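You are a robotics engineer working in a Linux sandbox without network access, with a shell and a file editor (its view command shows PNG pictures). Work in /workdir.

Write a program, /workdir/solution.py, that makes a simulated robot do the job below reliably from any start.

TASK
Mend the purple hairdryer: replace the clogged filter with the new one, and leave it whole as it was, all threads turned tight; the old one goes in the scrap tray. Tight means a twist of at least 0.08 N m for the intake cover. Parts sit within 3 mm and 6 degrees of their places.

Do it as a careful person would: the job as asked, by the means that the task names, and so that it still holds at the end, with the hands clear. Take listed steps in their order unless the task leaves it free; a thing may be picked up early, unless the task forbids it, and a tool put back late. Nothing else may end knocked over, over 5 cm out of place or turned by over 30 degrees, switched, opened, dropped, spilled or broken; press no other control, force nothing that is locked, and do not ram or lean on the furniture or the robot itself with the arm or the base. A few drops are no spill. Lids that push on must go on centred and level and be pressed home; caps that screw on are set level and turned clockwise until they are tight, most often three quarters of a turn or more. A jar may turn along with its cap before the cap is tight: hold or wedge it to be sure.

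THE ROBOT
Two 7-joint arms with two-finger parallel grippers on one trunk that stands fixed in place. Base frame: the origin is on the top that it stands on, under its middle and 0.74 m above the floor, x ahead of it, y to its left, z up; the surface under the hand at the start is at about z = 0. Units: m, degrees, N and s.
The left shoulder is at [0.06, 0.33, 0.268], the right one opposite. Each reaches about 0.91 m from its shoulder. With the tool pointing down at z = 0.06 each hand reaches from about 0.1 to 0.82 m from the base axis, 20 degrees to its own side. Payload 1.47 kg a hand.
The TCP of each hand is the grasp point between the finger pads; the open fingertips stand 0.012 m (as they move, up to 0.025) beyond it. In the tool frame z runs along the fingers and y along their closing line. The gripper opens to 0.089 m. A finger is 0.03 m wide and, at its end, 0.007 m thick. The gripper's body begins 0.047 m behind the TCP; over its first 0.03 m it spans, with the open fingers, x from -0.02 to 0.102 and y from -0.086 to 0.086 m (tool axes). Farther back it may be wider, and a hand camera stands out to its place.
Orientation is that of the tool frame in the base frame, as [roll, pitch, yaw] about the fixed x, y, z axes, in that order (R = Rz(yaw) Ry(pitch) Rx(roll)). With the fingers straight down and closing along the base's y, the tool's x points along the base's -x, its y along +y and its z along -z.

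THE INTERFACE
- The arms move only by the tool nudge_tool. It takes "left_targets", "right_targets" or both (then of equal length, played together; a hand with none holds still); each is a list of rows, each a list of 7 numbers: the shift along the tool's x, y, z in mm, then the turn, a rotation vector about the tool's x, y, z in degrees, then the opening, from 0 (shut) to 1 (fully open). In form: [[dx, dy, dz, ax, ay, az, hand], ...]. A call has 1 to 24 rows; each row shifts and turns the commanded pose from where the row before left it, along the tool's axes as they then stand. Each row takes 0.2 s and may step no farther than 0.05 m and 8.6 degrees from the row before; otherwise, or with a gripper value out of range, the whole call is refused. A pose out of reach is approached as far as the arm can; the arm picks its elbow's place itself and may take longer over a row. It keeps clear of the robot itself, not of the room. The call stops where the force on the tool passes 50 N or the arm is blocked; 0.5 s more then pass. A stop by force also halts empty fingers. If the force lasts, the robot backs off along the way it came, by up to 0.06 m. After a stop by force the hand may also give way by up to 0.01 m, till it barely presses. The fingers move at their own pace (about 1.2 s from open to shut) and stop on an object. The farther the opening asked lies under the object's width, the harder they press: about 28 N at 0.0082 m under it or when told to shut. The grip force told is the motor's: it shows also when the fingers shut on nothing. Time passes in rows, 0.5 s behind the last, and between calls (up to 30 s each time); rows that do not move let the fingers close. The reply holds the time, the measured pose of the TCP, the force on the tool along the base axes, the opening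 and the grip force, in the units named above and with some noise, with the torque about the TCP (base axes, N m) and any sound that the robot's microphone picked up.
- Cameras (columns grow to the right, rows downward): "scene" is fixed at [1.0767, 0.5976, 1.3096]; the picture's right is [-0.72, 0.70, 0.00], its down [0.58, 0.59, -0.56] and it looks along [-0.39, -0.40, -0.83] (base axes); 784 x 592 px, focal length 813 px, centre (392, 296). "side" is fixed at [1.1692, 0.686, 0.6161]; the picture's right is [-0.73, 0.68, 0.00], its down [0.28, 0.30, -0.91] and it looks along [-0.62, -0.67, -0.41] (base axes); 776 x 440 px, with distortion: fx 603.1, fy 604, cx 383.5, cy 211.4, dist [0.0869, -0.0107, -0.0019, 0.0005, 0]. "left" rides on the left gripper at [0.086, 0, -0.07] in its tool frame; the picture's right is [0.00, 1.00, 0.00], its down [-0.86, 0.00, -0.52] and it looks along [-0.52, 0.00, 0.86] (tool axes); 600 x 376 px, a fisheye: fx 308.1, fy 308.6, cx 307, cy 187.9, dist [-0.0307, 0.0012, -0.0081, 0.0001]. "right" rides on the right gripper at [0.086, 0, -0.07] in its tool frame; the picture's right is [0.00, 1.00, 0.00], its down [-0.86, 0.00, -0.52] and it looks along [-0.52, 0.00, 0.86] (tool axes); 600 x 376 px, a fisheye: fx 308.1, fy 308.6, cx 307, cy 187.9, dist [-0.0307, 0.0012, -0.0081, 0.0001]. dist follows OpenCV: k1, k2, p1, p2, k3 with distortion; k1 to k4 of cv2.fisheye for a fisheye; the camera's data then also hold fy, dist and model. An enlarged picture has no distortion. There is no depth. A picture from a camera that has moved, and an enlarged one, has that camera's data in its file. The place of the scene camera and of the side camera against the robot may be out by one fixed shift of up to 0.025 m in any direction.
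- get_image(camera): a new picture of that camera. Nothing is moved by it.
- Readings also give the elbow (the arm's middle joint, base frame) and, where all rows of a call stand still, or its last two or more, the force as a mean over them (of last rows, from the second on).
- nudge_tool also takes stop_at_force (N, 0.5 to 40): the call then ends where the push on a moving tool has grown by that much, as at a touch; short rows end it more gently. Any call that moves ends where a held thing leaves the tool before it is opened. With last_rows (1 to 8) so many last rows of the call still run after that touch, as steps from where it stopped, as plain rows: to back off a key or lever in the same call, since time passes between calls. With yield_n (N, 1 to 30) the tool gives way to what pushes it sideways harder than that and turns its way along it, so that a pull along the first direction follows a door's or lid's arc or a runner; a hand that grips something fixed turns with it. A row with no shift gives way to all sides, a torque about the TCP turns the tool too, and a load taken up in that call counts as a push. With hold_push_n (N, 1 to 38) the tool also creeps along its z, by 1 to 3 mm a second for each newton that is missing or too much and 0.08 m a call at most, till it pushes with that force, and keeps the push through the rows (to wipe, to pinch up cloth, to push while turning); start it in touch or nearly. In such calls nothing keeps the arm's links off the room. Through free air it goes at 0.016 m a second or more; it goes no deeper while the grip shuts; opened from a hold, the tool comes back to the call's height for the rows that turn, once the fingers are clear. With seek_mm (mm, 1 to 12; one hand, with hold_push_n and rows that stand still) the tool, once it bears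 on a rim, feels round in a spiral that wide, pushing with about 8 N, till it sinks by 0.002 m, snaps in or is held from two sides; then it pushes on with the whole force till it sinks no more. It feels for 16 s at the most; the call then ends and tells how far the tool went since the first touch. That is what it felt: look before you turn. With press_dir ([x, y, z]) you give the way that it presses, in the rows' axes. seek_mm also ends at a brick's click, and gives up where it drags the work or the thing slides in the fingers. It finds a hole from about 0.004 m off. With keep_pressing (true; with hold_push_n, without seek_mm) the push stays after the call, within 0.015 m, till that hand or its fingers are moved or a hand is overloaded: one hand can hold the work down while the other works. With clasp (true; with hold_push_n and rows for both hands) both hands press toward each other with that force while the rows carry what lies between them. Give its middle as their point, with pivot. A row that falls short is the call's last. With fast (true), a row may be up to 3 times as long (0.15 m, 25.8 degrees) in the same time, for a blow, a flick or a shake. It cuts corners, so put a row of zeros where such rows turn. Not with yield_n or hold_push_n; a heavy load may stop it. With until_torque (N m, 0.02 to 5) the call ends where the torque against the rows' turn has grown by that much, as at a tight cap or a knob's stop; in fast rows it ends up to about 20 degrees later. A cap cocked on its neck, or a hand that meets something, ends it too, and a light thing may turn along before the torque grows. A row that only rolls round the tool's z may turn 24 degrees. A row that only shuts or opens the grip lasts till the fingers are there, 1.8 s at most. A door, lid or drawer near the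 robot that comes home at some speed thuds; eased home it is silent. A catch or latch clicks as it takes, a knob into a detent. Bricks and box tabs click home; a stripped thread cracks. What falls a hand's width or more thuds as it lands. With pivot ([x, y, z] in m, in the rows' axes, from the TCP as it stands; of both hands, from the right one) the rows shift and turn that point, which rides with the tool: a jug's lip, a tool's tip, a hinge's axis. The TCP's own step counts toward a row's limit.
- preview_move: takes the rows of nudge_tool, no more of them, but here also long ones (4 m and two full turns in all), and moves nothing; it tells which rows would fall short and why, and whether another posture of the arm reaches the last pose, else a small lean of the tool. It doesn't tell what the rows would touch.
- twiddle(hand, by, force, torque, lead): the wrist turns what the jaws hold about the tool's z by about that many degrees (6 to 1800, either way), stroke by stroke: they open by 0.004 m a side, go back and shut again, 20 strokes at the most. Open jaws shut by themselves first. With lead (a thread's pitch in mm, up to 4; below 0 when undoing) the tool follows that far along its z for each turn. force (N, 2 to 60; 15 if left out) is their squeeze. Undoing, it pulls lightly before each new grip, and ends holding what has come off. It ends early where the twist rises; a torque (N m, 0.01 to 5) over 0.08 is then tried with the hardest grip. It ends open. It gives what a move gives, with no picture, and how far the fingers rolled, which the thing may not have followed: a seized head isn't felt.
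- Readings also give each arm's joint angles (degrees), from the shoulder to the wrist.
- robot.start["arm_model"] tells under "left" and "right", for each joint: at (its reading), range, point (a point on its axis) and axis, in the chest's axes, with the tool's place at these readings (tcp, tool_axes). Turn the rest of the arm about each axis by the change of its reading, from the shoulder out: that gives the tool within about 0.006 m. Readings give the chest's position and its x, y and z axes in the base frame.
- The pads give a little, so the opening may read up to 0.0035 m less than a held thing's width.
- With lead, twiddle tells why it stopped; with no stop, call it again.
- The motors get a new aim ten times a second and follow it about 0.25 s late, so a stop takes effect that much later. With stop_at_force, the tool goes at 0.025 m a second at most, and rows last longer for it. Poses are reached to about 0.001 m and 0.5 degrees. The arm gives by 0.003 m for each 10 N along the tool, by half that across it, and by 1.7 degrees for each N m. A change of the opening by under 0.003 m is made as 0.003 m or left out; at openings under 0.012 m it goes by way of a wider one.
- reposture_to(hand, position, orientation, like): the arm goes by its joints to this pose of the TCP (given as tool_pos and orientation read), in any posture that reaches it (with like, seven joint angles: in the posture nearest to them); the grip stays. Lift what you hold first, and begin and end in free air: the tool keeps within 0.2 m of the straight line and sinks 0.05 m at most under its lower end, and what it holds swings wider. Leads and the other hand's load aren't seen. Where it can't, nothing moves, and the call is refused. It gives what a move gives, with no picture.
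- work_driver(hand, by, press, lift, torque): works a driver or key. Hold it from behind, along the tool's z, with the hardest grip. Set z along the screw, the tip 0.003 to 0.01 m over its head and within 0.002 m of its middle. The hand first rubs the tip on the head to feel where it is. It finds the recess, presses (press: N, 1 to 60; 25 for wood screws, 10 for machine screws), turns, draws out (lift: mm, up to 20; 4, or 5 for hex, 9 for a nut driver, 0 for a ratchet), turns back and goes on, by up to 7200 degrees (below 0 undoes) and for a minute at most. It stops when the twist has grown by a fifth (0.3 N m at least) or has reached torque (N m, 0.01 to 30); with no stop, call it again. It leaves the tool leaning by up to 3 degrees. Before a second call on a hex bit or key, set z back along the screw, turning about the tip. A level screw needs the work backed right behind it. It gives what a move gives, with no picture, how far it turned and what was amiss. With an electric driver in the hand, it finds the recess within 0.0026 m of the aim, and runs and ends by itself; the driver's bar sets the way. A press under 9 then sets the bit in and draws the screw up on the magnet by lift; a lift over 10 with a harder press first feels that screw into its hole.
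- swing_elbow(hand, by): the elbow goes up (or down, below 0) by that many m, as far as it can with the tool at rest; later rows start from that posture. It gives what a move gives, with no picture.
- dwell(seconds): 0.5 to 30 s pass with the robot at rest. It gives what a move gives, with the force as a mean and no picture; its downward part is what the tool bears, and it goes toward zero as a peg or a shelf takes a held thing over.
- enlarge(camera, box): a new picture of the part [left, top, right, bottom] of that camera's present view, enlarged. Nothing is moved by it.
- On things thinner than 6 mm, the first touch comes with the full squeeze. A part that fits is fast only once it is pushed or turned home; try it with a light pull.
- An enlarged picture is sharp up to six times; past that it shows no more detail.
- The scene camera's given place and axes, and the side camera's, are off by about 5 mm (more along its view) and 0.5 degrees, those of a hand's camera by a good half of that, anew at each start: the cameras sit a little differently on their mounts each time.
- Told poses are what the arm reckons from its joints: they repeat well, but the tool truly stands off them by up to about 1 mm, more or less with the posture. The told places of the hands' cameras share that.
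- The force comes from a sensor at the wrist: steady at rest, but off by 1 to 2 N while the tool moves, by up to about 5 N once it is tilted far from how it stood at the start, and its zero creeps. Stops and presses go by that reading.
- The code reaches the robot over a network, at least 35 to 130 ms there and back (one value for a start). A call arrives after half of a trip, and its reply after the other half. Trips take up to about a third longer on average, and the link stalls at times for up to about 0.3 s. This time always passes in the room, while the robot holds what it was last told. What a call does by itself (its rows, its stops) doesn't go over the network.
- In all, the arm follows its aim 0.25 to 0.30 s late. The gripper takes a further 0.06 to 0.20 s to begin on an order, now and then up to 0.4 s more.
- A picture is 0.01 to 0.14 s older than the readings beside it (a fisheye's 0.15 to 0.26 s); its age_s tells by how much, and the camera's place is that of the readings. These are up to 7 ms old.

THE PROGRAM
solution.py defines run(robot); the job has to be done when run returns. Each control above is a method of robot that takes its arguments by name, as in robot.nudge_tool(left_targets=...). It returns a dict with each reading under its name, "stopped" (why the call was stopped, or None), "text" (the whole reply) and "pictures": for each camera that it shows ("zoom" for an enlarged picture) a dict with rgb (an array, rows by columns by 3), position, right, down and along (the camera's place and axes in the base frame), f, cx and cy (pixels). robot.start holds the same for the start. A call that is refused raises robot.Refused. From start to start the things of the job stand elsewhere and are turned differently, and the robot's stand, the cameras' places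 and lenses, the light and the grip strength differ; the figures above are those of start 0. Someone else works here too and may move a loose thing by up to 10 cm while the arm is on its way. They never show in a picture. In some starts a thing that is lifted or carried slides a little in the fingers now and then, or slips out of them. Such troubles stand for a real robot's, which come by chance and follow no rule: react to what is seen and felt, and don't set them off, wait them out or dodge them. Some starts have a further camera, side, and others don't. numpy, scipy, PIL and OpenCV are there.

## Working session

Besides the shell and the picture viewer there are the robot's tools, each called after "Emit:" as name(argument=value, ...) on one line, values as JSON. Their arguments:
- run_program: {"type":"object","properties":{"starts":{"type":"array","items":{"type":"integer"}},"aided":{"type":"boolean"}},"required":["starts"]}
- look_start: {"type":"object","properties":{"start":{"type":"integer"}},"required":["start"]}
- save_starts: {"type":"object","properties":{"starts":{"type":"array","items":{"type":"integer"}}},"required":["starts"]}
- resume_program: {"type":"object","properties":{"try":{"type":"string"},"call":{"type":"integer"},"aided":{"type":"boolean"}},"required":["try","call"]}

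Start 0 reads:
time_s: 0.0
left_tool_pos: [0.3305, 0.2103, 0.3925]
left_orientation: [-179.9, 0.1, 180.0]
left_ft_force: [0.0, 0.0, 0.0]
left_wrist_torque: [0.0, 0.0, 0.0]
left_gripper_width: 0.0889
left_grasp_force: 0.1
left_joint angles: [66.2, -39.4, -25.9, 119.3, -16.2, 96.8, -136.4]
left_elbow: [0.021, 0.4761, 0.5242]
right_tool_pos: [0.3843, -0.0763, 0.3442]
right_orientation: [180.0, 0.0, -180.0]
right_ft_force: [0.0, 0.0, 0.0]
right_wrist_torque: [0.0, 0.0, 0.0]
right_gripper_width: 0.0889
right_grasp_force: 0.0
right_joint angles: [42.3, -13.0, -3.7, 111.5, -0.8, 81.5, -141.2]
right_elbow: [0.051, -0.3419, 0.5651]
chest position: [0.0001, -0.0, 0.2681]
chest axes: [[1.0, 0.0, 0.0], [0.0, 1.0, 0.0], [0.0, 0.0, 1.0]]
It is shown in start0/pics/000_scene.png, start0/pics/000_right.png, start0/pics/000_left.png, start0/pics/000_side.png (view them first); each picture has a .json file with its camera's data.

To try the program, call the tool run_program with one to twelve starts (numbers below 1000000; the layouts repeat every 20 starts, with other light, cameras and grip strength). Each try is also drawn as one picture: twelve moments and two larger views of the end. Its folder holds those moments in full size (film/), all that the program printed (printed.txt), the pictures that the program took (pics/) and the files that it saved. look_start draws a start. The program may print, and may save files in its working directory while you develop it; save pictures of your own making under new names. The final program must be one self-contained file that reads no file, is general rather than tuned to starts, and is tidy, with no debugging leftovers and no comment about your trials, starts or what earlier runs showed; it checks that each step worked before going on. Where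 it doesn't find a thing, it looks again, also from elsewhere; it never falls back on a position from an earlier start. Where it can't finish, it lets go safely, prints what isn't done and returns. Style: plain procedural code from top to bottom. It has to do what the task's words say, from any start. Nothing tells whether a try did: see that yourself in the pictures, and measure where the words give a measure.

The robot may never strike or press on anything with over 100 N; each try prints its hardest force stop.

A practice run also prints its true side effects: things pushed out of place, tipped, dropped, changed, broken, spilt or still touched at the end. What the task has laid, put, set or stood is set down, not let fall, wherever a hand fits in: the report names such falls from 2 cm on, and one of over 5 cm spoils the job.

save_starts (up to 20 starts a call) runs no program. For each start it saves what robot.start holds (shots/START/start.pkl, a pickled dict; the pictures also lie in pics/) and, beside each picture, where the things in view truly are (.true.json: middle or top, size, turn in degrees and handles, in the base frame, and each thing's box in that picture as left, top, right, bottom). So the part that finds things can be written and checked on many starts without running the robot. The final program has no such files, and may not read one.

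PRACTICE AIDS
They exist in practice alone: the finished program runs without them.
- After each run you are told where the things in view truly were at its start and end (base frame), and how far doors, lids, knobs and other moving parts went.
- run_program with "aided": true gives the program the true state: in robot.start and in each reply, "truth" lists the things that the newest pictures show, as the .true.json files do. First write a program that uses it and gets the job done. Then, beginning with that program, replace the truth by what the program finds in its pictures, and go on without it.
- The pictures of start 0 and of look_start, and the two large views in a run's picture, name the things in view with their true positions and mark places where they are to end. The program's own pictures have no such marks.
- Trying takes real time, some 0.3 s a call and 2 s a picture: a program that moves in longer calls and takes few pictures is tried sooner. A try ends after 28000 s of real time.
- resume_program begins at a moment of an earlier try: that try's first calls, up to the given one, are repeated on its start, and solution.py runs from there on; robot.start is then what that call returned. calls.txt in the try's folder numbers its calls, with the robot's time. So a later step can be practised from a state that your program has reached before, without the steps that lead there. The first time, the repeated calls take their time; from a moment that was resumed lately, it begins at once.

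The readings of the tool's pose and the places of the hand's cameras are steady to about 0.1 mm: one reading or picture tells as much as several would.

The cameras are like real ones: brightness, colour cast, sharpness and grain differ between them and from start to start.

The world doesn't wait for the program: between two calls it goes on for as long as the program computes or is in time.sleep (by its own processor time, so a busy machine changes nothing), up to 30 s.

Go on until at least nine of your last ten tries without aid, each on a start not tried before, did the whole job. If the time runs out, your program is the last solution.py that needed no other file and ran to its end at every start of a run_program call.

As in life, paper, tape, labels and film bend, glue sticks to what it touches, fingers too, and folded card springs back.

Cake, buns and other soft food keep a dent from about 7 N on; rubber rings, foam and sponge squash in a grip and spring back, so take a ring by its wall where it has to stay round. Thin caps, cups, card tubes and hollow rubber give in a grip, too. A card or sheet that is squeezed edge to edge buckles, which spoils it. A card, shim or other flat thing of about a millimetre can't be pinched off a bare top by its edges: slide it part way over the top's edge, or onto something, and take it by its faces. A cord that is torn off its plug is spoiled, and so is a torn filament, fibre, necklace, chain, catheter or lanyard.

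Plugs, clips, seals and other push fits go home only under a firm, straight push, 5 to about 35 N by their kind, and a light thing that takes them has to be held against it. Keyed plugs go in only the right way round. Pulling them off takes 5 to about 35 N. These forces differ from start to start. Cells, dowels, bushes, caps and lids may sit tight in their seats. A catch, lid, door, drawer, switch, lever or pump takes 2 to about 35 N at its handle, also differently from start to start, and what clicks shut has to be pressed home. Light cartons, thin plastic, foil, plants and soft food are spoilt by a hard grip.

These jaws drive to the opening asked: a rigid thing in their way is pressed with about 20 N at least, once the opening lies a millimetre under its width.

```bash
cd /workdir; ls -laR . | head -60; cat start0/pics/*.json; nproc; free -g; python3 -V; python3 -c "import cv2, scipy, numpy; print(cv2.__version__, scipy.__version__, numpy.__version__)"
```

```text
.:
total 16
drwxr-xr-x  4 agent agent 4096 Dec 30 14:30 .
drwxr-xr-x 22 root  root  4096 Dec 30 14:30 ..
drwxr-xr-x  2 agent agent 4096 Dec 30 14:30 pics
drwxr-xr-x  3 agent agent 4096 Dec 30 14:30 start0

./pics:
total 8
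drwxr-xr-x 2 agent agent 4096 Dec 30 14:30 .
drwxr-xr-x 4 agent agent 4096 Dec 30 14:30 ..

./start0:
total 12
drwxr-xr-x 3 agent agent 4096 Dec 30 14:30 .
drwxr-xr-x 4 agent agent 4096 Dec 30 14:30 ..
drwxr-xr-x 2 agent agent 4096 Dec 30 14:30 pics

./start0/pics:
total 1756
drwxr-xr-x 2 agent agent   4096 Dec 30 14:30 .
drwxr-xr-x 3 agent agent   4096 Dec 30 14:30 ..
-rw-r--r-- 1 agent agent    272 Jan  1  1970 000_left.json
-rw-r--r-- 1 agent agent 330816 Jan  1  1970 000_left.png
-rw-r--r-- 1 agent agent    269 Jan  1  1970 000_right.json
-rw-r--r-- 1 agent agent 355283 Jan  1  1970 000_right.png
-rw-r--r-- 1 agent agent    197 Jan  1  1970 000_scene.json
-rw-r--r-- 1 agent agent 646948 Jan  1  1970 000_scene.png
-rw-r--r-- 1 agent agent    276 Jan  1  1970 000_side.json
-rw-r--r-- 1 agent agent 435142 Jan  1  1970 000_side.png
{"position": [0.2446, 0.21, 0.4629], "right": [0.0004, 1.0, -0.0003], "down": [0.8552, -0.0002, 0.5183], "along": [0.5183, -0.0005, -0.8552], "f": 308.1, "cx": 307.0, "cy": 187.9, "fy": 308.6, "dist": [-0.0307, 0.0012, -0.0081, 0.0001], "model": "fisheye", "age_s": 0.223}{"position": [0.2985, -0.0755, 0.4133], "right": [0.0003, 1.0, 0.0005], "down": [0.856, -0.0005, 0.517], "along": [0.517, 0.0003, -0.856], "f": 308.1, "cx": 307.0, "cy": 187.9, "fy": 308.6, "dist": [-0.0307, 0.0012, -0.0081, 0.0001], "model": "fisheye", "age_s": 0.238}{"position": [1.0767, 0.5976, 1.3096], "right": [-0.7179, 0.6962, 0.0], "down": [0.5754, 0.5933, -0.563], "along": [-0.3919, -0.4042, -0.8265], "f": 813.3, "cx": 392.0, "cy": 296.0, "age_s": 0.075}{"position": [1.1692, 0.686, 0.6161], "right": [-0.7302, 0.6832, 0.0], "down": [0.2792, 0.2983, -0.9127], "along": [-0.6236, -0.6665, -0.4086], "f": 603.1, "cx": 383.5, "cy": 211.4, "fy": 604.0, "dist": [0.0869, -0.0107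, -0.0019, 0.0005, 0], "model": "radial", "age_s": 0.095}2
               total        used        free      shared  buff/cache   available
Mem:               3           0           3           0           0           3
Swap:              0           0           0
Python 3.13.15
4.12.0 1.16.1 2.3.5
```

View /workdir/start0/pics/000_scene.png

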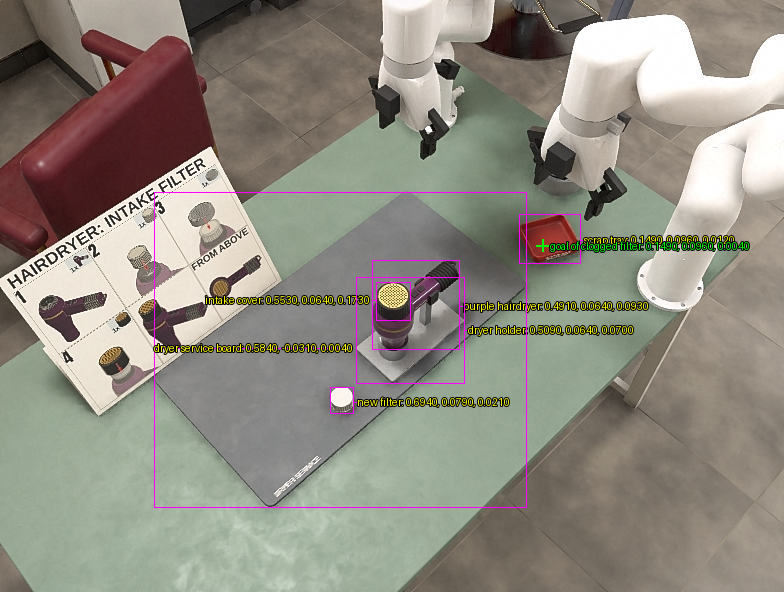

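View /workdir/start0/pics/000_right.png

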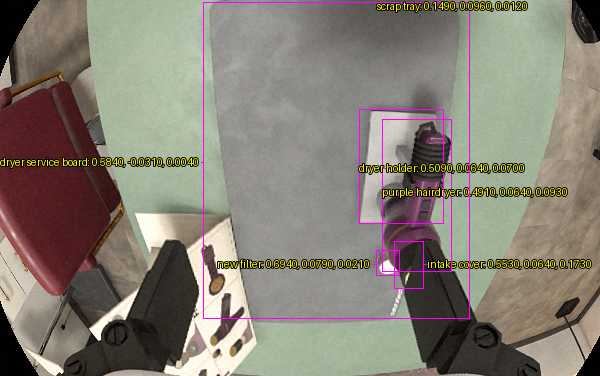

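View /workdir/start0/pics/000_left.png

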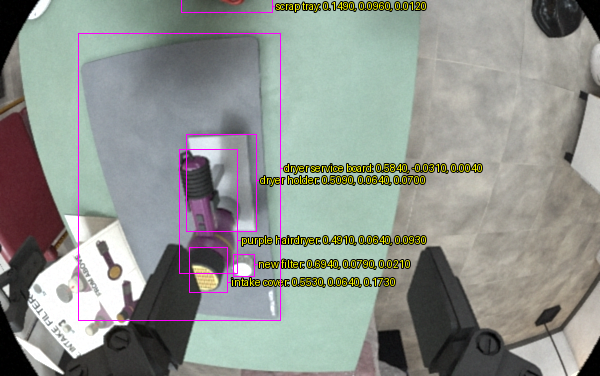

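View /workdir/start0/pics/000_side.png

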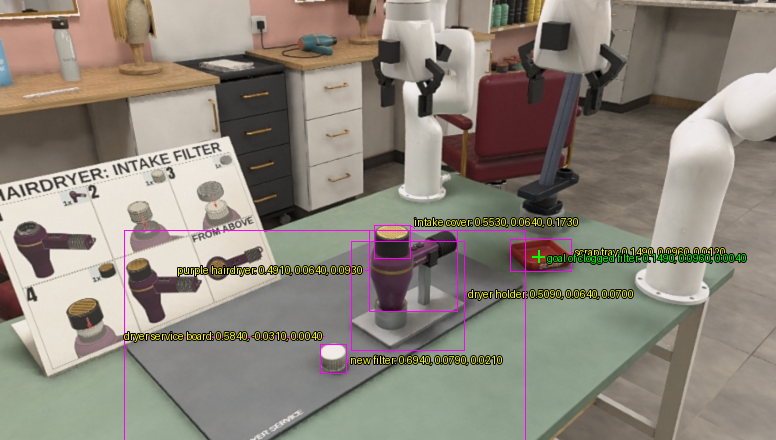

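Emit:
save_starts(starts=[0,1,2,3,4,5,6,7,8,9,10,11,12,13,14,15,16,17,18,19])

```text
shots/0: start.pkl, pics/000_scene.true.json, pics/000_right.true.json, pics/000_left.true.json, pics/000_side.true.json
shots/1: start.pkl, pics/000_scene.true.json, pics/000_right.true.json, pics/000_left.true.json, pics/000_side.true.json
shots/2: start.pkl, pics/000_scene.true.json, pics/000_right.true.json, pics/000_left.true.json, pics/000_side.true.json
shots/3: start.pkl, pics/000_scene.true.json, pics/000_right.true.json, pics/000_left.true.json, pics/000_side.true.json
shots/4: start.pkl, pics/000_scene.true.json, pics/000_right.true.json, pics/000_left.true.json, pics/000_side.true.json
shots/5: start.pkl, pics/000_scene.true.json, pics/000_right.true.json, pics/000_left.true.json, pics/000_side.true.json
shots/6: start.pkl, pics/000_scene.true.json, pics/000_right.true.json, pics/000_left.true.json, pics/000_side.true.json
shots/7: start.pkl, pics/000_scene.true.json, pics/000_right.true.json, pics/000_left.true.json, pics/000_side.true.json
shots/8: start.pkl, pics/000_scene.true.json, pics/000_right.true.json, pics/000_left.true.json, pics/000_side.true.json
shots/9: start.pkl, pics/000_scene.true.json, pics/000_right.true.json, pics/000_left.true.json, pics/000_side.true.json
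shots/10: start.pkl, pics/000_scene.true.json, pics/000_right.true.json, pics/000_left.true.json, pics/000_side.true.json
shots/11: start.pkl, pics/000_scene.true.json, pics/000_right.true.json, pics/000_left.true.json, pics/000_side.true.json
shots/12: start.pkl, pics/000_scene.true.json, pics/000_right.true.json, pics/000_left.true.json, pics/000_side.true.json
shots/13: start.pkl, pics/000_scene.true.json, pics/000_right.true.json, pics/000_left.true.json, pics/000_side.true.json
shots/14: start.pkl, pics/000_scene.true.json, pics/000_right.true.json, pics/000_left.true.json, pics/000_side.true.json
shots/15: start.pkl, pics/000_scene.true.json, pics/000_right.true.json, pics/000_left.true.json, pics/000_side.true.json
shots/16: start.pkl, pics/000_scene.true.json, pics/000_right.true.json, pics/000_left.true.json, pics/000_side.true.json
shots/17: start.pkl, pics/000_scene.true.json, pics/000_right.true.json, pics/000_left.true.json, pics/000_side.true.json
shots/18: start.pkl, pics/000_scene.true.json, pics/000_right.true.json, pics/000_left.true.json, pics/000_side.true.json
shots/19: start.pkl, pics/000_scene.true.json, pics/000_right.true.json, pics/000_left.true.json, pics/000_side.true.json
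```

```bash
cd /workdir; ls shots/0/pics; cat shots/0/pics/000_scene.true.json; echo; python3 -c "
import pickle
d=pickle.load(open('shots/0/start.pkl','rb'))
for k,v in d.items():
    if k=='pictures':
        for c,p in v.items(): print(c,{a:(b if a!='rgb' else b.shape) for a,b in p.items()})
    else: print(k, repr(v))
"
```

```text
000_left.json
000_left.png
000_left.true.json
000_right.json
000_right.png
000_right.true.json
000_scene.json
000_scene.png
000_scene.true.json
000_side.json
000_side.png
000_side.true.json
{"time_s": 0.0, "things": [{"name": "new filter", "centre": [0.694, 0.079, 0.021], "size": [0.039, 0.039, 0.026], "yaw": 180.0, "tilt": 0, "foot_top_z": [0.008, 0.034], "box": [330, 387, 353, 413]}, {"name": "intake cover", "centre": [0.553, 0.064, 0.173], "size": [0.057, 0.057, 0.032], "yaw": 180.0, "tilt": 0, "foot_top_z": [0.156, 0.189], "box": [376, 282, 410, 320]}, {"name": "scrap", "top": [0.149, 0.096, 0.004], "size": [0.094, 0.084], "yaw": 154.0}, {"name": "purple hairdryer", "centre": [0.491, 0.064, 0.093], "size": [0.196, 0.072, 0.15], "yaw": 180.0, "tilt": 0, "foot_top_z": [0.017, 0.168], "box": [372, 260, 459, 349]}, {"name": "dryer holder", "centre": [0.509, 0.064, 0.07], "size": [0.19, 0.1, 0.124], "yaw": -180.0, "tilt": 0, "foot_top_z": [0.008, 0.133], "box": [356, 277, 464, 383]}, {"name": "dryer service board", "centre": [0.584, -0.031, 0.004], "size": [0.65, 0.34, 0.008], "yaw": -180.0, "tilt": 0, "foot_top_z": [0.0, 0.008], "box": [154, 192, 526, 507]}, {"name": "scrap tray", "centre": [0.149, 0.096, 0.012], "size": [0.1, 0.09, 0.024], "yaw": 154.0, "tilt": 0, "foot_top_z": [0.0, 0.024], "box": [519, 214, 580, 263]}]}
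stopped None
text 'time_s: 0.0\nleft_tool_pos: [0.3305, 0.2103, 0.3925]\nleft_orientation: [-179.9, 0.1, 180.0]\nleft_ft_force: [0.0, 0.0, 0.0]\nleft_wrist_torque: [0.0, 0.0, 0.0]\nleft_gripper_width: 0.0889\nleft_grasp_force: 0.1\nleft_joint angles: [66.2, -39.4, -25.9, 119.3, -16.2, 96.8, -136.4]\nleft_elbow: [0.021, 0.4761, 0.5242]\nright_tool_pos: [0.3843, -0.0763, 0.3442]\nright_orientation: [180.0, 0.0, -180.0]\nright_ft_force: [0.0, 0.0, 0.0]\nright_wrist_torque: [0.0, 0.0, 0.0]\nright_gripper_width: 0.0889\nright_grasp_force: 0.0\nright_joint angles: [42.3, -13.0, -3.7, 111.5, -0.8, 81.5, -141.2]\nright_elbow: [0.051, -0.3419, 0.5651]\nchest position: [0.0001, -0.0, 0.2681]\nchest axes: [[1.0, 0.0, 0.0], [0.0, 1.0, 0.0], [0.0, 0.0, 1.0]]'
time_s 0.0
left_tool_pos [0.3305, 0.2103, 0.3925]
left_orientation [-179.9, 0.1, 180.0]
left_ft_force [0.0, 0.0, 0.0]
left_wrist_torque [0.0, 0.0, 0.0]
left_gripper_width 0.0889
left_grasp_force 0.1
left_joint angles [66.2, -39.4, -25.9, 119.3, -16.2, 96.8, -136.4]
left_elbow [0.021, 0.4761, 0.5242]
right_tool_pos [0.3843, -0.0763, 0.3442]
right_orientation [180.0, 0.0, -180.0]
right_ft_force [0.0, 0.0, 0.0]
right_wrist_torque [0.0, 0.0, 0.0]
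right_gripper_width 0.0889
right_grasp_force 0.0
right_joint angles [42.3, -13.0, -3.7, 111.5, -0.8, 81.5, -141.2]
right_elbow [0.051, -0.3419, 0.5651]
chest position [0.0001, -0.0, 0.2681]
chest axes [[1.0, 0.0, 0.0], [0.0, 1.0, 0.0], [0.0, 0.0, 1.0]]
scene {'position': array([1.0767, 0.5976, 1.3096]), 'right': array([-0.7179,  0.6962,  0.    ]), 'down': array([ 0.5754,  0.5933, -0.563 ]), 'along': array([-0.3919, -0.4042, -0.8265]), 'f': 813.3, 'cx': 392.0, 'cy': 296.0, 'age_s': 0.075, 'rgb': (592, 784, 3)}
right {'position': array([ 0.2985, -0.0755,  0.4133]), 'right': array([3.e-04, 1.e+00, 5.e-04]), 'down': array([ 8.56e-01, -5.00e-04,  5.17e-01]), 'along': array([ 5.17e-01,  3.00e-04, -8.56e-01]), 'f': 308.1, 'cx': 307.0, 'cy': 187.9, 'fy': 308.6, 'dist': array([-0.0307,  0.0012, -0.0081,  0.0001]), 'model': 'fisheye', 'age_s': 0.238, 'rgb': (376, 600, 3)}
left {'position': array([0.2446, 0.21  , 0.4629]), 'right': array([ 4.e-04,  1.e+00, -3.e-04]), 'down': array([ 8.552e-01, -2.000e-04,  5.183e-01]), 'along': array([ 5.183e-01, -5.000e-04, -8.552e-01]), 'f': 308.1, 'cx': 307.0, 'cy': 187.9, 'fy': 308.6, 'dist': array([-0.0307,  0.0012, -0.0081,  0.0001]), 'model': 'fisheye', 'age_s': 0.223, 'rgb': (376, 600, 3)}
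side {'position': array([1.1692, 0.686 , 0.6161]), 'right': array([-0.7302,  0.6832,  0.    ]), 'down': array([ 0.2792,  0.2983, -0.9127]), 'along': array([-0.6236, -0.6665, -0.4086]), 'f': 603.1, 'cx': 383.5, 'cy': 211.4, 'fy': 604.0, 'dist': array([ 0.0869, -0.0107, -0.0019,  0.0005,  0.    ]), 'model': 'radial', 'age_s': 0.095, 'rgb': (440, 776, 3)}
arm_model {'left': {'at': [66.24, -39.37, -25.94, 119.3, -16.23, 96.76, -136.38], 'range': [[-175.0, 175.0], [-116.0, 118.0], [-175.0, 175.0], [-3.0, 181.0], [-175.0, 175.0], [-95.0, 178.0], [-175.0, 175.0]], 'point': [[0.06, 0.33, 0.0], [0.06, 0.33, 0.0], [-0.0149, 0.5001, 0.2265], [0.0208, 0.476, 0.2565], [0.2754, 0.2631, 0.3712], [0.2754, 0.2631, 0.3712], [0.3305, 0.2105, 0.2743]], 'axis': [[0.0, 0.0, -1.0], [0.9152, 0.4029, 0.0], [0.2556, -0.5806, -0.773], [0.6868, 0.6718, -0.2775], [-0.7185, 0.6853, -0.1193], [0.6902, 0.7236, 0.0], [-0.0011, 0.0011, 1.0]], 'slides': [False, False, False, False, False, False, False], 'tcp': [0.3307, 0.2103, 0.1245], 'tool_axes': [[-1.0, 0.0004, -0.0011], [0.0004, 1.0, -0.0011], [0.0011, -0.0011, -1.0]]}, 'right': {'at': [42.33, -12.98, -3.74, 111.51, -0.84, 81.45, -141.19], 'range': [[-175.0, 175.0], [-116.0, 118.0], [-175.0, 175.0], [-3.0, 181.0], [-175.0, 175.0], [-95.0, 178.0], [-175.0, 175.0]], 'point': [[0.06, -0.33, 0.0], [0.06, -0.33, 0.0], [0.0114, -0.3743, 0.2856], [0.0514, -0.3425, 0.2973], [0.325, -0.1239, 0.323], [0.325, -0.1239, 0.323], [0.3842, -0.0762, 0.2259]], 'axis': [[0.0, 0.0, 1.0], [-0.6734, 0.7393, 0.0], [-0.166, -0.1512, 0.9745], [-0.6249, 0.7805, 0.0146], [0.7706, 0.6197, -0.1489], [-0.6267, 0.7793, 0.0002], [-0.0003, 0.0, -1.0]], 'slides': [False, False, False, False, False, False, False], 'tcp': [0.3842, -0.0762, 0.0761], 'tool_axes': [[-1.0, 0.0001, 0.0003],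 [0.0001, 1.0, 0.0], [-0.0003, 0.0, -1.0]]}}
```

```bash
cd /workdir; cat > lst.py <<'E'
import json,glob,pickle
for s in range(20):
    T={}
    for f in glob.glob(f'shots/{s}/pics/*.true.json'):
        for t in json.load(open(f))['things']: T[t['name']]=t
    d=pickle.load(open(f'shots/{s}/start.pkl','rb'))
    print('---',s,list(d['pictures']),d['left_tool_pos'],d['right_tool_pos'],d['chest position'], d['pictures']['scene']['position'], d['pictures']['scene']['f'],d['pictures']['scene']['rgb'].shape)
    for n,t in T.items(): print('   ',n,t.get('centre',t.get('top')),t['size'],t['yaw'],t.get('tilt'),t.get('foot_top_z'))
E
python3 lst.py
python3 -c "
from PIL import Image
for k in range(4):
    ims=[Image.open(f'shots/{s}/pics/000_scene.png') for s in range(k*6,min(20,k*6+6))]
    W=Image.new('RGB',(784*3,600*2))
    for i,m in enumerate(ims): W.paste(m,((i%3)*784,(i//3)*600))
    W.save(f'm{k}.png')
"
```

```text
--- 0 ['scene', 'right', 'left', 'side'] [0.3305, 0.2103, 0.3925] [0.3843, -0.0763, 0.3442] [0.0001, -0.0, 0.2681] [1.0767 0.5976 1.3096] 813.3 (592, 784, 3)
    new filter [0.694, 0.079, 0.021] [0.039, 0.039, 0.026] 180.0 0 [0.008, 0.034]
    intake cover [0.553, 0.064, 0.173] [0.057, 0.057, 0.032] 180.0 0 [0.156, 0.189]
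    scrap [0.149, 0.096, 0.004] [0.094, 0.084] 154.0 None None
    purple hairdryer [0.491, 0.064, 0.093] [0.196, 0.072, 0.15] 180.0 0 [0.017, 0.168]
    dryer holder [0.509, 0.064, 0.07] [0.19, 0.1, 0.124] -180.0 0 [0.008, 0.133]
    dryer service board [0.584, -0.031, 0.004] [0.65, 0.34, 0.008] -180.0 0 [0.0, 0.008]
    scrap tray [0.149, 0.096, 0.012] [0.1, 0.09, 0.024] 154.0 0 [0.0, 0.024]
--- 1 ['scene', 'right', 'left', 'side'] [0.3374, 0.198, 0.3817] [0.3848, -0.0732, 0.4503] [-0.0001, -0.0001, 0.2681] [1.1954 0.2808 0.8988] 716.1 (592, 784, 3)
    new filter [0.694, 0.079, 0.021] [0.039, 0.039, 0.026] 180.0 0 [0.008, 0.034]
    intake cover [0.553, 0.064, 0.173] [0.057, 0.057, 0.032] 180.0 0 [0.156, 0.189]
    scrap [0.179, 0.1, 0.004] [0.094, 0.084] 171.0 None None
    purple hairdryer [0.492, 0.064, 0.093] [0.196, 0.072, 0.15] 180.0 0 [0.017, 0.168]
    scrap tray [0.179, 0.1, 0.012] [0.1, 0.09, 0.024] 171.0 0 [0.0, 0.024]
    dryer holder [0.509, 0.064, 0.07] [0.19, 0.1, 0.124] 180.0 0 [0.008, 0.133]
--- 2 ['scene', 'right', 'left', 'side'] [0.3831, 0.0783, 0.4497] [0.4156, -0.3037, 0.3898] [-0.0001, 0.0, 0.2681] [0.2724 0.6882 0.7665] 716.0 (592, 784, 3)
    new filter [0.476, -0.223, 0.021] [0.039, 0.039, 0.026] 135.0 0 [0.008, 0.034]
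    intake cover [0.366, -0.133, 0.173] [0.057, 0.057, 0.032] 135.0 0 [0.156, 0.189]
    scrap [0.076, 0.161, 0.004] [0.094, 0.084] 139.0 None None
    purple hairdryer [0.322, -0.09, 0.093] [0.196, 0.072, 0.15] 135.0 0 [0.017, 0.168]
    dryer service board [0.321, -0.223, 0.004] [0.65, 0.34, 0.008] 135.0 0 [0.0, 0.008]
    dryer leaflet [0.29, -0.572, 0.133] [0.42, 0.193, 0.265] 135.0 0 [0.0, 0.265]
    dryer holder [0.335, -0.102, 0.07] [0.19, 0.1, 0.124] 135.0 0 [0.008, 0.133]
--- 3 ['scene', 'right', 'left', 'side'] [0.3166, 0.2296, 0.4354] [0.457, -0.0729, 0.4488] [-0.0001, -0.0, 0.2681] [1.2361 0.3468 0.8458] 690.5 (592, 784, 3)
    new filter [0.694, 0.079, 0.021] [0.039, 0.039, 0.026] 180.0 0 [0.008, 0.034]
    intake cover [0.553, 0.064, 0.173] [0.057, 0.057, 0.032] 180.0 0 [0.156, 0.189]
    scrap [0.153, 0.134, 0.004] [0.094, 0.084] -149.0 None None
    purple hairdryer [0.492, 0.064, 0.093] [0.196, 0.072, 0.15] 180.0 0 [0.017, 0.168]
--- 4 ['scene', 'right', 'left', 'side'] [0.3178, 0.041, 0.4037] [0.3365, -0.2005, 0.4091] [-0.0001, -0.0001, 0.268] [ 1.1976 -0.3929  1.2096] 813.3 (592, 784, 3)
    new filter [0.511, -0.187, 0.021] [0.039, 0.039, 0.026] 135.0 0 [0.008, 0.034]
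    intake cover [0.401, -0.098, 0.173] [0.057, 0.057, 0.032] 135.0 0 [0.156, 0.189]
    scrap [0.087, 0.121, 0.004] [0.094, 0.084] 118.0 None None
    purple hairdryer [0.358, -0.055, 0.093] [0.196, 0.072, 0.15] 135.0 0 [0.017, 0.168]
    dryer holder [0.37, -0.067, 0.07] [0.19, 0.1, 0.124] 135.0 0 [0.008, 0.133]
    dryer service board [0.356, -0.187, 0.004] [0.65, 0.34, 0.008] 135.0 0 [0.0, 0.008]
--- 5 ['scene', 'right', 'left', 'side'] [0.3334, 0.2053, 0.3779] [0.3836, -0.0795, 0.4142] [0.0, -0.0, 0.268] [1.239  0.4968 0.7287] 660.1 (592, 784, 3)
    new filter [0.694, 0.079, 0.021] [0.039, 0.039, 0.026] 180.0 0 [0.008, 0.034]
    intake cover [0.553, 0.064, 0.173] [0.057, 0.057, 0.032] 180.0 0 [0.156, 0.189]
    scrap [0.158, 0.095, 0.004] [0.094, 0.084] 144.0 None None
    purple hairdryer [0.492, 0.064, 0.093] [0.196, 0.072, 0.15] 180.0 0 [0.017, 0.168]
    dryer holder [0.509, 0.064, 0.07] [0.19, 0.1, 0.124] 180.0 0 [0.008, 0.133]
    scrap tray [0.158, 0.095, 0.012] [0.1, 0.09, 0.024] 144.0 0 [0.0, 0.024]
--- 6 ['scene', 'right', 'left', 'side'] [0.3901, 0.0359, 0.3216] [0.3676, -0.2816, 0.3489] [0.0001, -0.0001, 0.2681] [ 1.0591 -0.1169  0.9983] 652.2 (592, 784, 3)
    new filter [0.547, -0.223, 0.021] [0.039, 0.039, 0.026] 135.0 0 [0.008, 0.034]
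    intake cover [0.436, -0.133, 0.173] [0.057, 0.057, 0.032] 135.0 0 [0.156, 0.189]
    scrap [0.099, 0.122, 0.004] [0.094, 0.084] 162.0 None None
    purple hairdryer [0.393, -0.09, 0.093] [0.196, 0.072, 0.15] 135.0 0 [0.017, 0.168]
    dryer holder [0.405, -0.102, 0.07] [0.19, 0.1, 0.124] 135.0 0 [0.008, 0.133]
    dryer service board [0.391, -0.223, 0.004] [0.65, 0.34, 0.008] 135.0 0 [0.0, 0.008]
    dryer leaflet [0.396, -0.609, 0.133] [0.42, 0.193, 0.265] 135.0 0 [0.0, 0.265]
    scrap tray [0.099, 0.122, 0.012] [0.1, 0.09, 0.024] 162.0 0 [0.0, 0.024]
--- 7 ['scene', 'right', 'left', 'side'] [0.3189, 0.0322, 0.4028] [0.3051, -0.2464, 0.3959] [-0.0, -0.0001, 0.2679] [ 1.2611 -0.606   1.1147] 813.3 (592, 784, 3)
    new filter [0.511, -0.258, 0.021] [0.039, 0.039, 0.026] 135.0 0 [0.008, 0.034]
    intake cover [0.401, -0.169, 0.173] [0.057, 0.057, 0.032] 135.0 0 [0.156, 0.189]
    scrap [0.161, 0.142, 0.004] [0.094, 0.084] 157.0 None None
    purple hairdryer [0.358, -0.125, 0.093] [0.196, 0.072, 0.15] 135.0 0 [0.017, 0.168]
    dryer holder [0.37, -0.138, 0.07] [0.19, 0.1, 0.124] 135.0 0 [0.008, 0.133]
    dryer service board [0.356, -0.258, 0.004] [0.65, 0.34, 0.008] 135.0 0 [0.0, 0.008]
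    scrap tray [0.161, 0.142, 0.012] [0.1, 0.09, 0.024] 157.0 0 [0.0, 0.024]
--- 8 ['scene', 'right', 'left', 'side'] [0.3429, 0.1887, 0.4324] [0.3758, -0.1124, 0.3965] [-0.0, 0.0001, 0.2681] [1.0907 0.2632 0.9865] 765.7 (592, 784, 3)
    new filter [0.694, 0.079, 0.021] [0.039, 0.039, 0.026] 180.0 0 [0.008, 0.034]
    intake cover [0.553, 0.064, 0.173] [0.057, 0.057, 0.032] 180.0 0 [0.156, 0.189]
    scrap [0.158, -0.005, 0.004] [0.094, 0.084] -153.0 None None
    purple hairdryer [0.492, 0.064, 0.093] [0.196, 0.072, 0.15] 180.0 0 [0.017, 0.168]
    dryer holder [0.509, 0.064, 0.07] [0.19, 0.1, 0.124] 180.0 0 [0.008, 0.133]
--- 9 ['scene', 'right', 'left', 'side'] [0.4618, 0.033, 0.3771] [0.331, -0.3241, 0.4444] [0.0001, -0.0001, 0.268] [ 0.896  -0.3188  1.0002] 707.9 (592, 784, 3)
    new filter [0.476, -0.223, 0.021] [0.039, 0.039, 0.026] 135.0 0 [0.008, 0.034]
    intake cover [0.366, -0.133, 0.173] [0.057, 0.057, 0.032] 135.0 0 [0.156, 0.189]
    scrap [0.064, 0.14, 0.004] [0.094, 0.084] 119.0 None None
    purple hairdryer [0.322, -0.09, 0.093] [0.196, 0.072, 0.15] 135.0 0 [0.017, 0.168]
    dryer holder [0.335, -0.102, 0.07] [0.19, 0.1, 0.124] 135.0 0 [0.008, 0.133]
    dryer leaflet [0.287, -0.58, 0.133] [0.42, 0.193, 0.265] 135.0 0 [0.0, 0.265]
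--- 10 ['scene', 'right', 'left', 'side'] [0.3117, 0.236, 0.4461] [0.3759, -0.1112, 0.4298] [0.0002, 0.0, 0.2681] [1.2181 0.6052 1.2121] 813.3 (592, 784, 3)
    new filter [0.694, 0.079, 0.021] [0.039, 0.039, 0.026] 180.0 0 [0.008, 0.034]
    intake cover [0.553, 0.064, 0.173] [0.057, 0.057, 0.032] 180.0 0 [0.156, 0.189]
    scrap [0.172, 0.136, 0.004] [0.094, 0.084] -176.0 None None
    purple hairdryer [0.492, 0.064, 0.093] [0.196, 0.072, 0.15] 180.0 0 [0.017, 0.168]
--- 11 ['scene', 'right', 'left', 'side'] [0.336, 0.2012, 0.4201] [0.3725, -0.1192, 0.4081] [-0.0001, 0.0002, 0.2679] [1.2764 0.397  0.7362] 738.5 (592, 784, 3)
    new filter [0.694, 0.079, 0.021] [0.039, 0.039, 0.026] 180.0 0 [0.008, 0.034]
    intake cover [0.553, 0.064, 0.173] [0.057, 0.057, 0.032] 180.0 0 [0.156, 0.189]
    scrap [0.155, -0.004, 0.004] [0.094, 0.084] -164.0 None None
    purple hairdryer [0.492, 0.064, 0.093] [0.196, 0.072, 0.15] 180.0 0 [0.017, 0.168]
    dryer holder [0.509, 0.064, 0.07] [0.19, 0.1, 0.124] 180.0 0 [0.008, 0.133]
--- 12 ['scene', 'right', 'left', 'side'] [0.3325, 0.2081, 0.4419] [0.3806, -0.0895, 0.4266] [-0.0001, 0.0001, 0.2681] [1.1159 0.2439 1.0097] 716.3 (592, 784, 3)
    new filter [0.694, 0.079, 0.021] [0.039, 0.039, 0.026] 180.0 0 [0.008, 0.034]
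    intake cover [0.553, 0.064, 0.173] [0.057, 0.057, 0.032] 180.0 0 [0.156, 0.189]
    scrap [0.158, 0.167, 0.004] [0.094, 0.084] 161.0 None None
    purple hairdryer [0.491, 0.064, 0.093] [0.196, 0.072, 0.15] 180.0 0 [0.017, 0.168]
    dryer holder [0.509, 0.064, 0.07] [0.19, 0.1, 0.124] -180.0 0 [0.008, 0.133]
--- 13 ['scene', 'right', 'left', 'side'] [0.3167, 0.0493, 0.3877] [0.3156, -0.2318, 0.3858] [-0.0, 0.0002, 0.2679] [ 0.9829 -0.0904  0.9573] 630.4 (592, 784, 3)
    new filter [0.476, -0.223, 0.021] [0.039, 0.039, 0.026] 135.0 0 [0.008, 0.034]
    intake cover [0.366, -0.134, 0.173] [0.057, 0.057, 0.032] 135.0 0 [0.156, 0.189]
    scrap [0.087, 0.168, 0.004] [0.094, 0.084] 144.0 None None
    purple hairdryer [0.322, -0.09, 0.093] [0.196, 0.072, 0.15] 135.0 0 [0.017, 0.168]
    dryer service board [0.321, -0.223, 0.004] [0.65, 0.34, 0.008] 135.0 0 [0.0, 0.008]
    dryer holder [0.335, -0.103, 0.07] [0.19, 0.1, 0.124] 135.0 0 [0.008, 0.133]
--- 14 ['scene', 'right', 'left', 'side'] [0.4568, 0.0751, 0.4152] [0.3077, -0.2412, 0.4487] [-0.0001, -0.0001, 0.2681] [ 1.222  -0.1225  0.7663] 675.1 (592, 784, 3)
    new filter [0.547, -0.223, 0.021] [0.039, 0.039, 0.026] 135.0 0 [0.008, 0.034]
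    intake cover [0.436, -0.133, 0.173] [0.057, 0.057, 0.032] 135.0 0 [0.156, 0.189]
    scrap [0.126, 0.108, 0.004] [0.094, 0.084] 123.0 None None
    purple hairdryer [0.393, -0.09, 0.093] [0.196, 0.072, 0.15] 135.0 0 [0.017, 0.168]
    dryer holder [0.405, -0.102, 0.07] [0.19, 0.1, 0.124] 135.0 0 [0.008, 0.133]
--- 15 ['scene', 'right', 'left', 'side'] [0.3807, 0.0935, 0.4396] [0.3156, -0.2316, 0.3879] [-0.0002, -0.0001, 0.2679] [ 1.4196 -0.5209  0.9756] 813.3 (592, 784, 3)
    new filter [0.547, -0.223, 0.021] [0.039, 0.039, 0.026] 135.0 0 [0.008, 0.034]
    intake cover [0.436, -0.133, 0.173] [0.057, 0.057, 0.032] 135.0 0 [0.156, 0.189]
    scrap [0.135, 0.105, 0.004] [0.094, 0.084] 165.0 None None
    purple hairdryer [0.393, -0.09, 0.093] [0.196, 0.072, 0.15] 135.0 0 [0.017, 0.168]
    dryer service board [0.391, -0.223, 0.004] [0.65, 0.34, 0.008] 135.0 0 [0.0, 0.008]
    dryer holder [0.405, -0.102, 0.07] [0.19, 0.1, 0.124] 135.0 0 [0.008, 0.133]
--- 16 ['scene', 'right', 'left', 'side'] [0.4011, 0.2307, 0.3472] [0.3835, -0.0793, 0.4033] [-0.0001, -0.0001, 0.268] [1.2693 0.2132 0.8263] 717.3 (592, 784, 3)
    new filter [0.694, 0.079, 0.021] [0.039, 0.039, 0.026] 180.0 0 [0.008, 0.034]
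    intake cover [0.553, 0.064, 0.173] [0.057, 0.057, 0.032] 180.0 0 [0.156, 0.189]
    scrap [0.164, -0.006, 0.004] [0.094, 0.084] 157.0 None None
    purple hairdryer [0.492, 0.064, 0.093] [0.196, 0.072, 0.15] 180.0 0 [0.017, 0.168]
    dryer holder [0.509, 0.064, 0.07] [0.19, 0.1, 0.124] 180.0 0 [0.008, 0.133]
    dryer service board [0.584, -0.031, 0.004] [0.65, 0.34, 0.008] 180.0 0 [0.0, 0.008]
--- 17 ['scene', 'right', 'left', 'side'] [0.3195, 0.227, 0.4222] [0.3761, -0.1102, 0.4286] [-0.0, 0.0, 0.2679] [1.4554 0.5906 1.0601] 813.3 (592, 784, 3)
    new filter [0.694, 0.079, 0.021] [0.039, 0.039, 0.026] 180.0 0 [0.008, 0.034]
    intake cover [0.553, 0.064, 0.173] [0.057, 0.057, 0.032] 180.0 0 [0.156, 0.189]
    scrap [0.16, 0.165, 0.004] [0.094, 0.084] -157.0 None None
    purple hairdryer [0.492, 0.064, 0.093] [0.196, 0.072, 0.15] 180.0 0 [0.017, 0.168]
    scrap tray [0.16, 0.165, 0.012] [0.1, 0.09, 0.024] -157.0 0 [0.0, 0.024]
--- 18 ['scene', 'right', 'left', 'side'] [0.3692, 0.2792, 0.376] [0.3781, -0.1015, 0.3737] [-0.0001, -0.0001, 0.268] [1.0078 0.6005 0.9247] 619.9 (592, 784, 3)
    new filter [0.694, 0.079, 0.021] [0.039, 0.039, 0.026] 180.0 0 [0.008, 0.034]
    intake cover [0.553, 0.064, 0.173] [0.057, 0.057, 0.032] 180.0 0 [0.156, 0.189]
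    scrap [0.172, 0.156, 0.004] [0.094, 0.084] 174.0 None None
    purple hairdryer [0.492, 0.064, 0.093] [0.196, 0.072, 0.15] 180.0 0 [0.017, 0.168]
    dryer holder [0.509, 0.064, 0.07] [0.19, 0.1, 0.124] 180.0 0 [0.008, 0.133]
    dryer service board [0.584, -0.031, 0.004] [0.65, 0.34, 0.008] 180.0 0 [0.0, 0.008]
    scrap tray [0.172, 0.156, 0.012] [0.1, 0.09, 0.024] 174.0 0 [0.0, 0.024]
--- 19 ['scene', 'right', 'left', 'side'] [0.3243, 0.2202, 0.392] [0.3744, -0.1151, 0.4419] [0.0, -0.0001, 0.2681] [1.1712 0.3726 0.8754] 676.8 (592, 784, 3)
    new filter [0.694, 0.079, 0.021] [0.039, 0.039, 0.026] 180.0 0 [0.008, 0.034]
    intake cover [0.553, 0.064, 0.173] [0.057, 0.057, 0.032] 180.0 0 [0.156, 0.189]
    scrap [0.141, 0.121, 0.004] [0.094, 0.084] -159.0 None None
    purple hairdryer [0.492, 0.064, 0.093] [0.196, 0.072, 0.15] 180.0 0 [0.017, 0.168]
    scrap tray [0.141, 0.121, 0.012] [0.1, 0.09, 0.024] -159.0 0 [0.0, 0.024]
    dryer holder [0.509, 0.064, 0.07] [0.19, 0.1, 0.124] 180.0 0 [0.008, 0.133]
```

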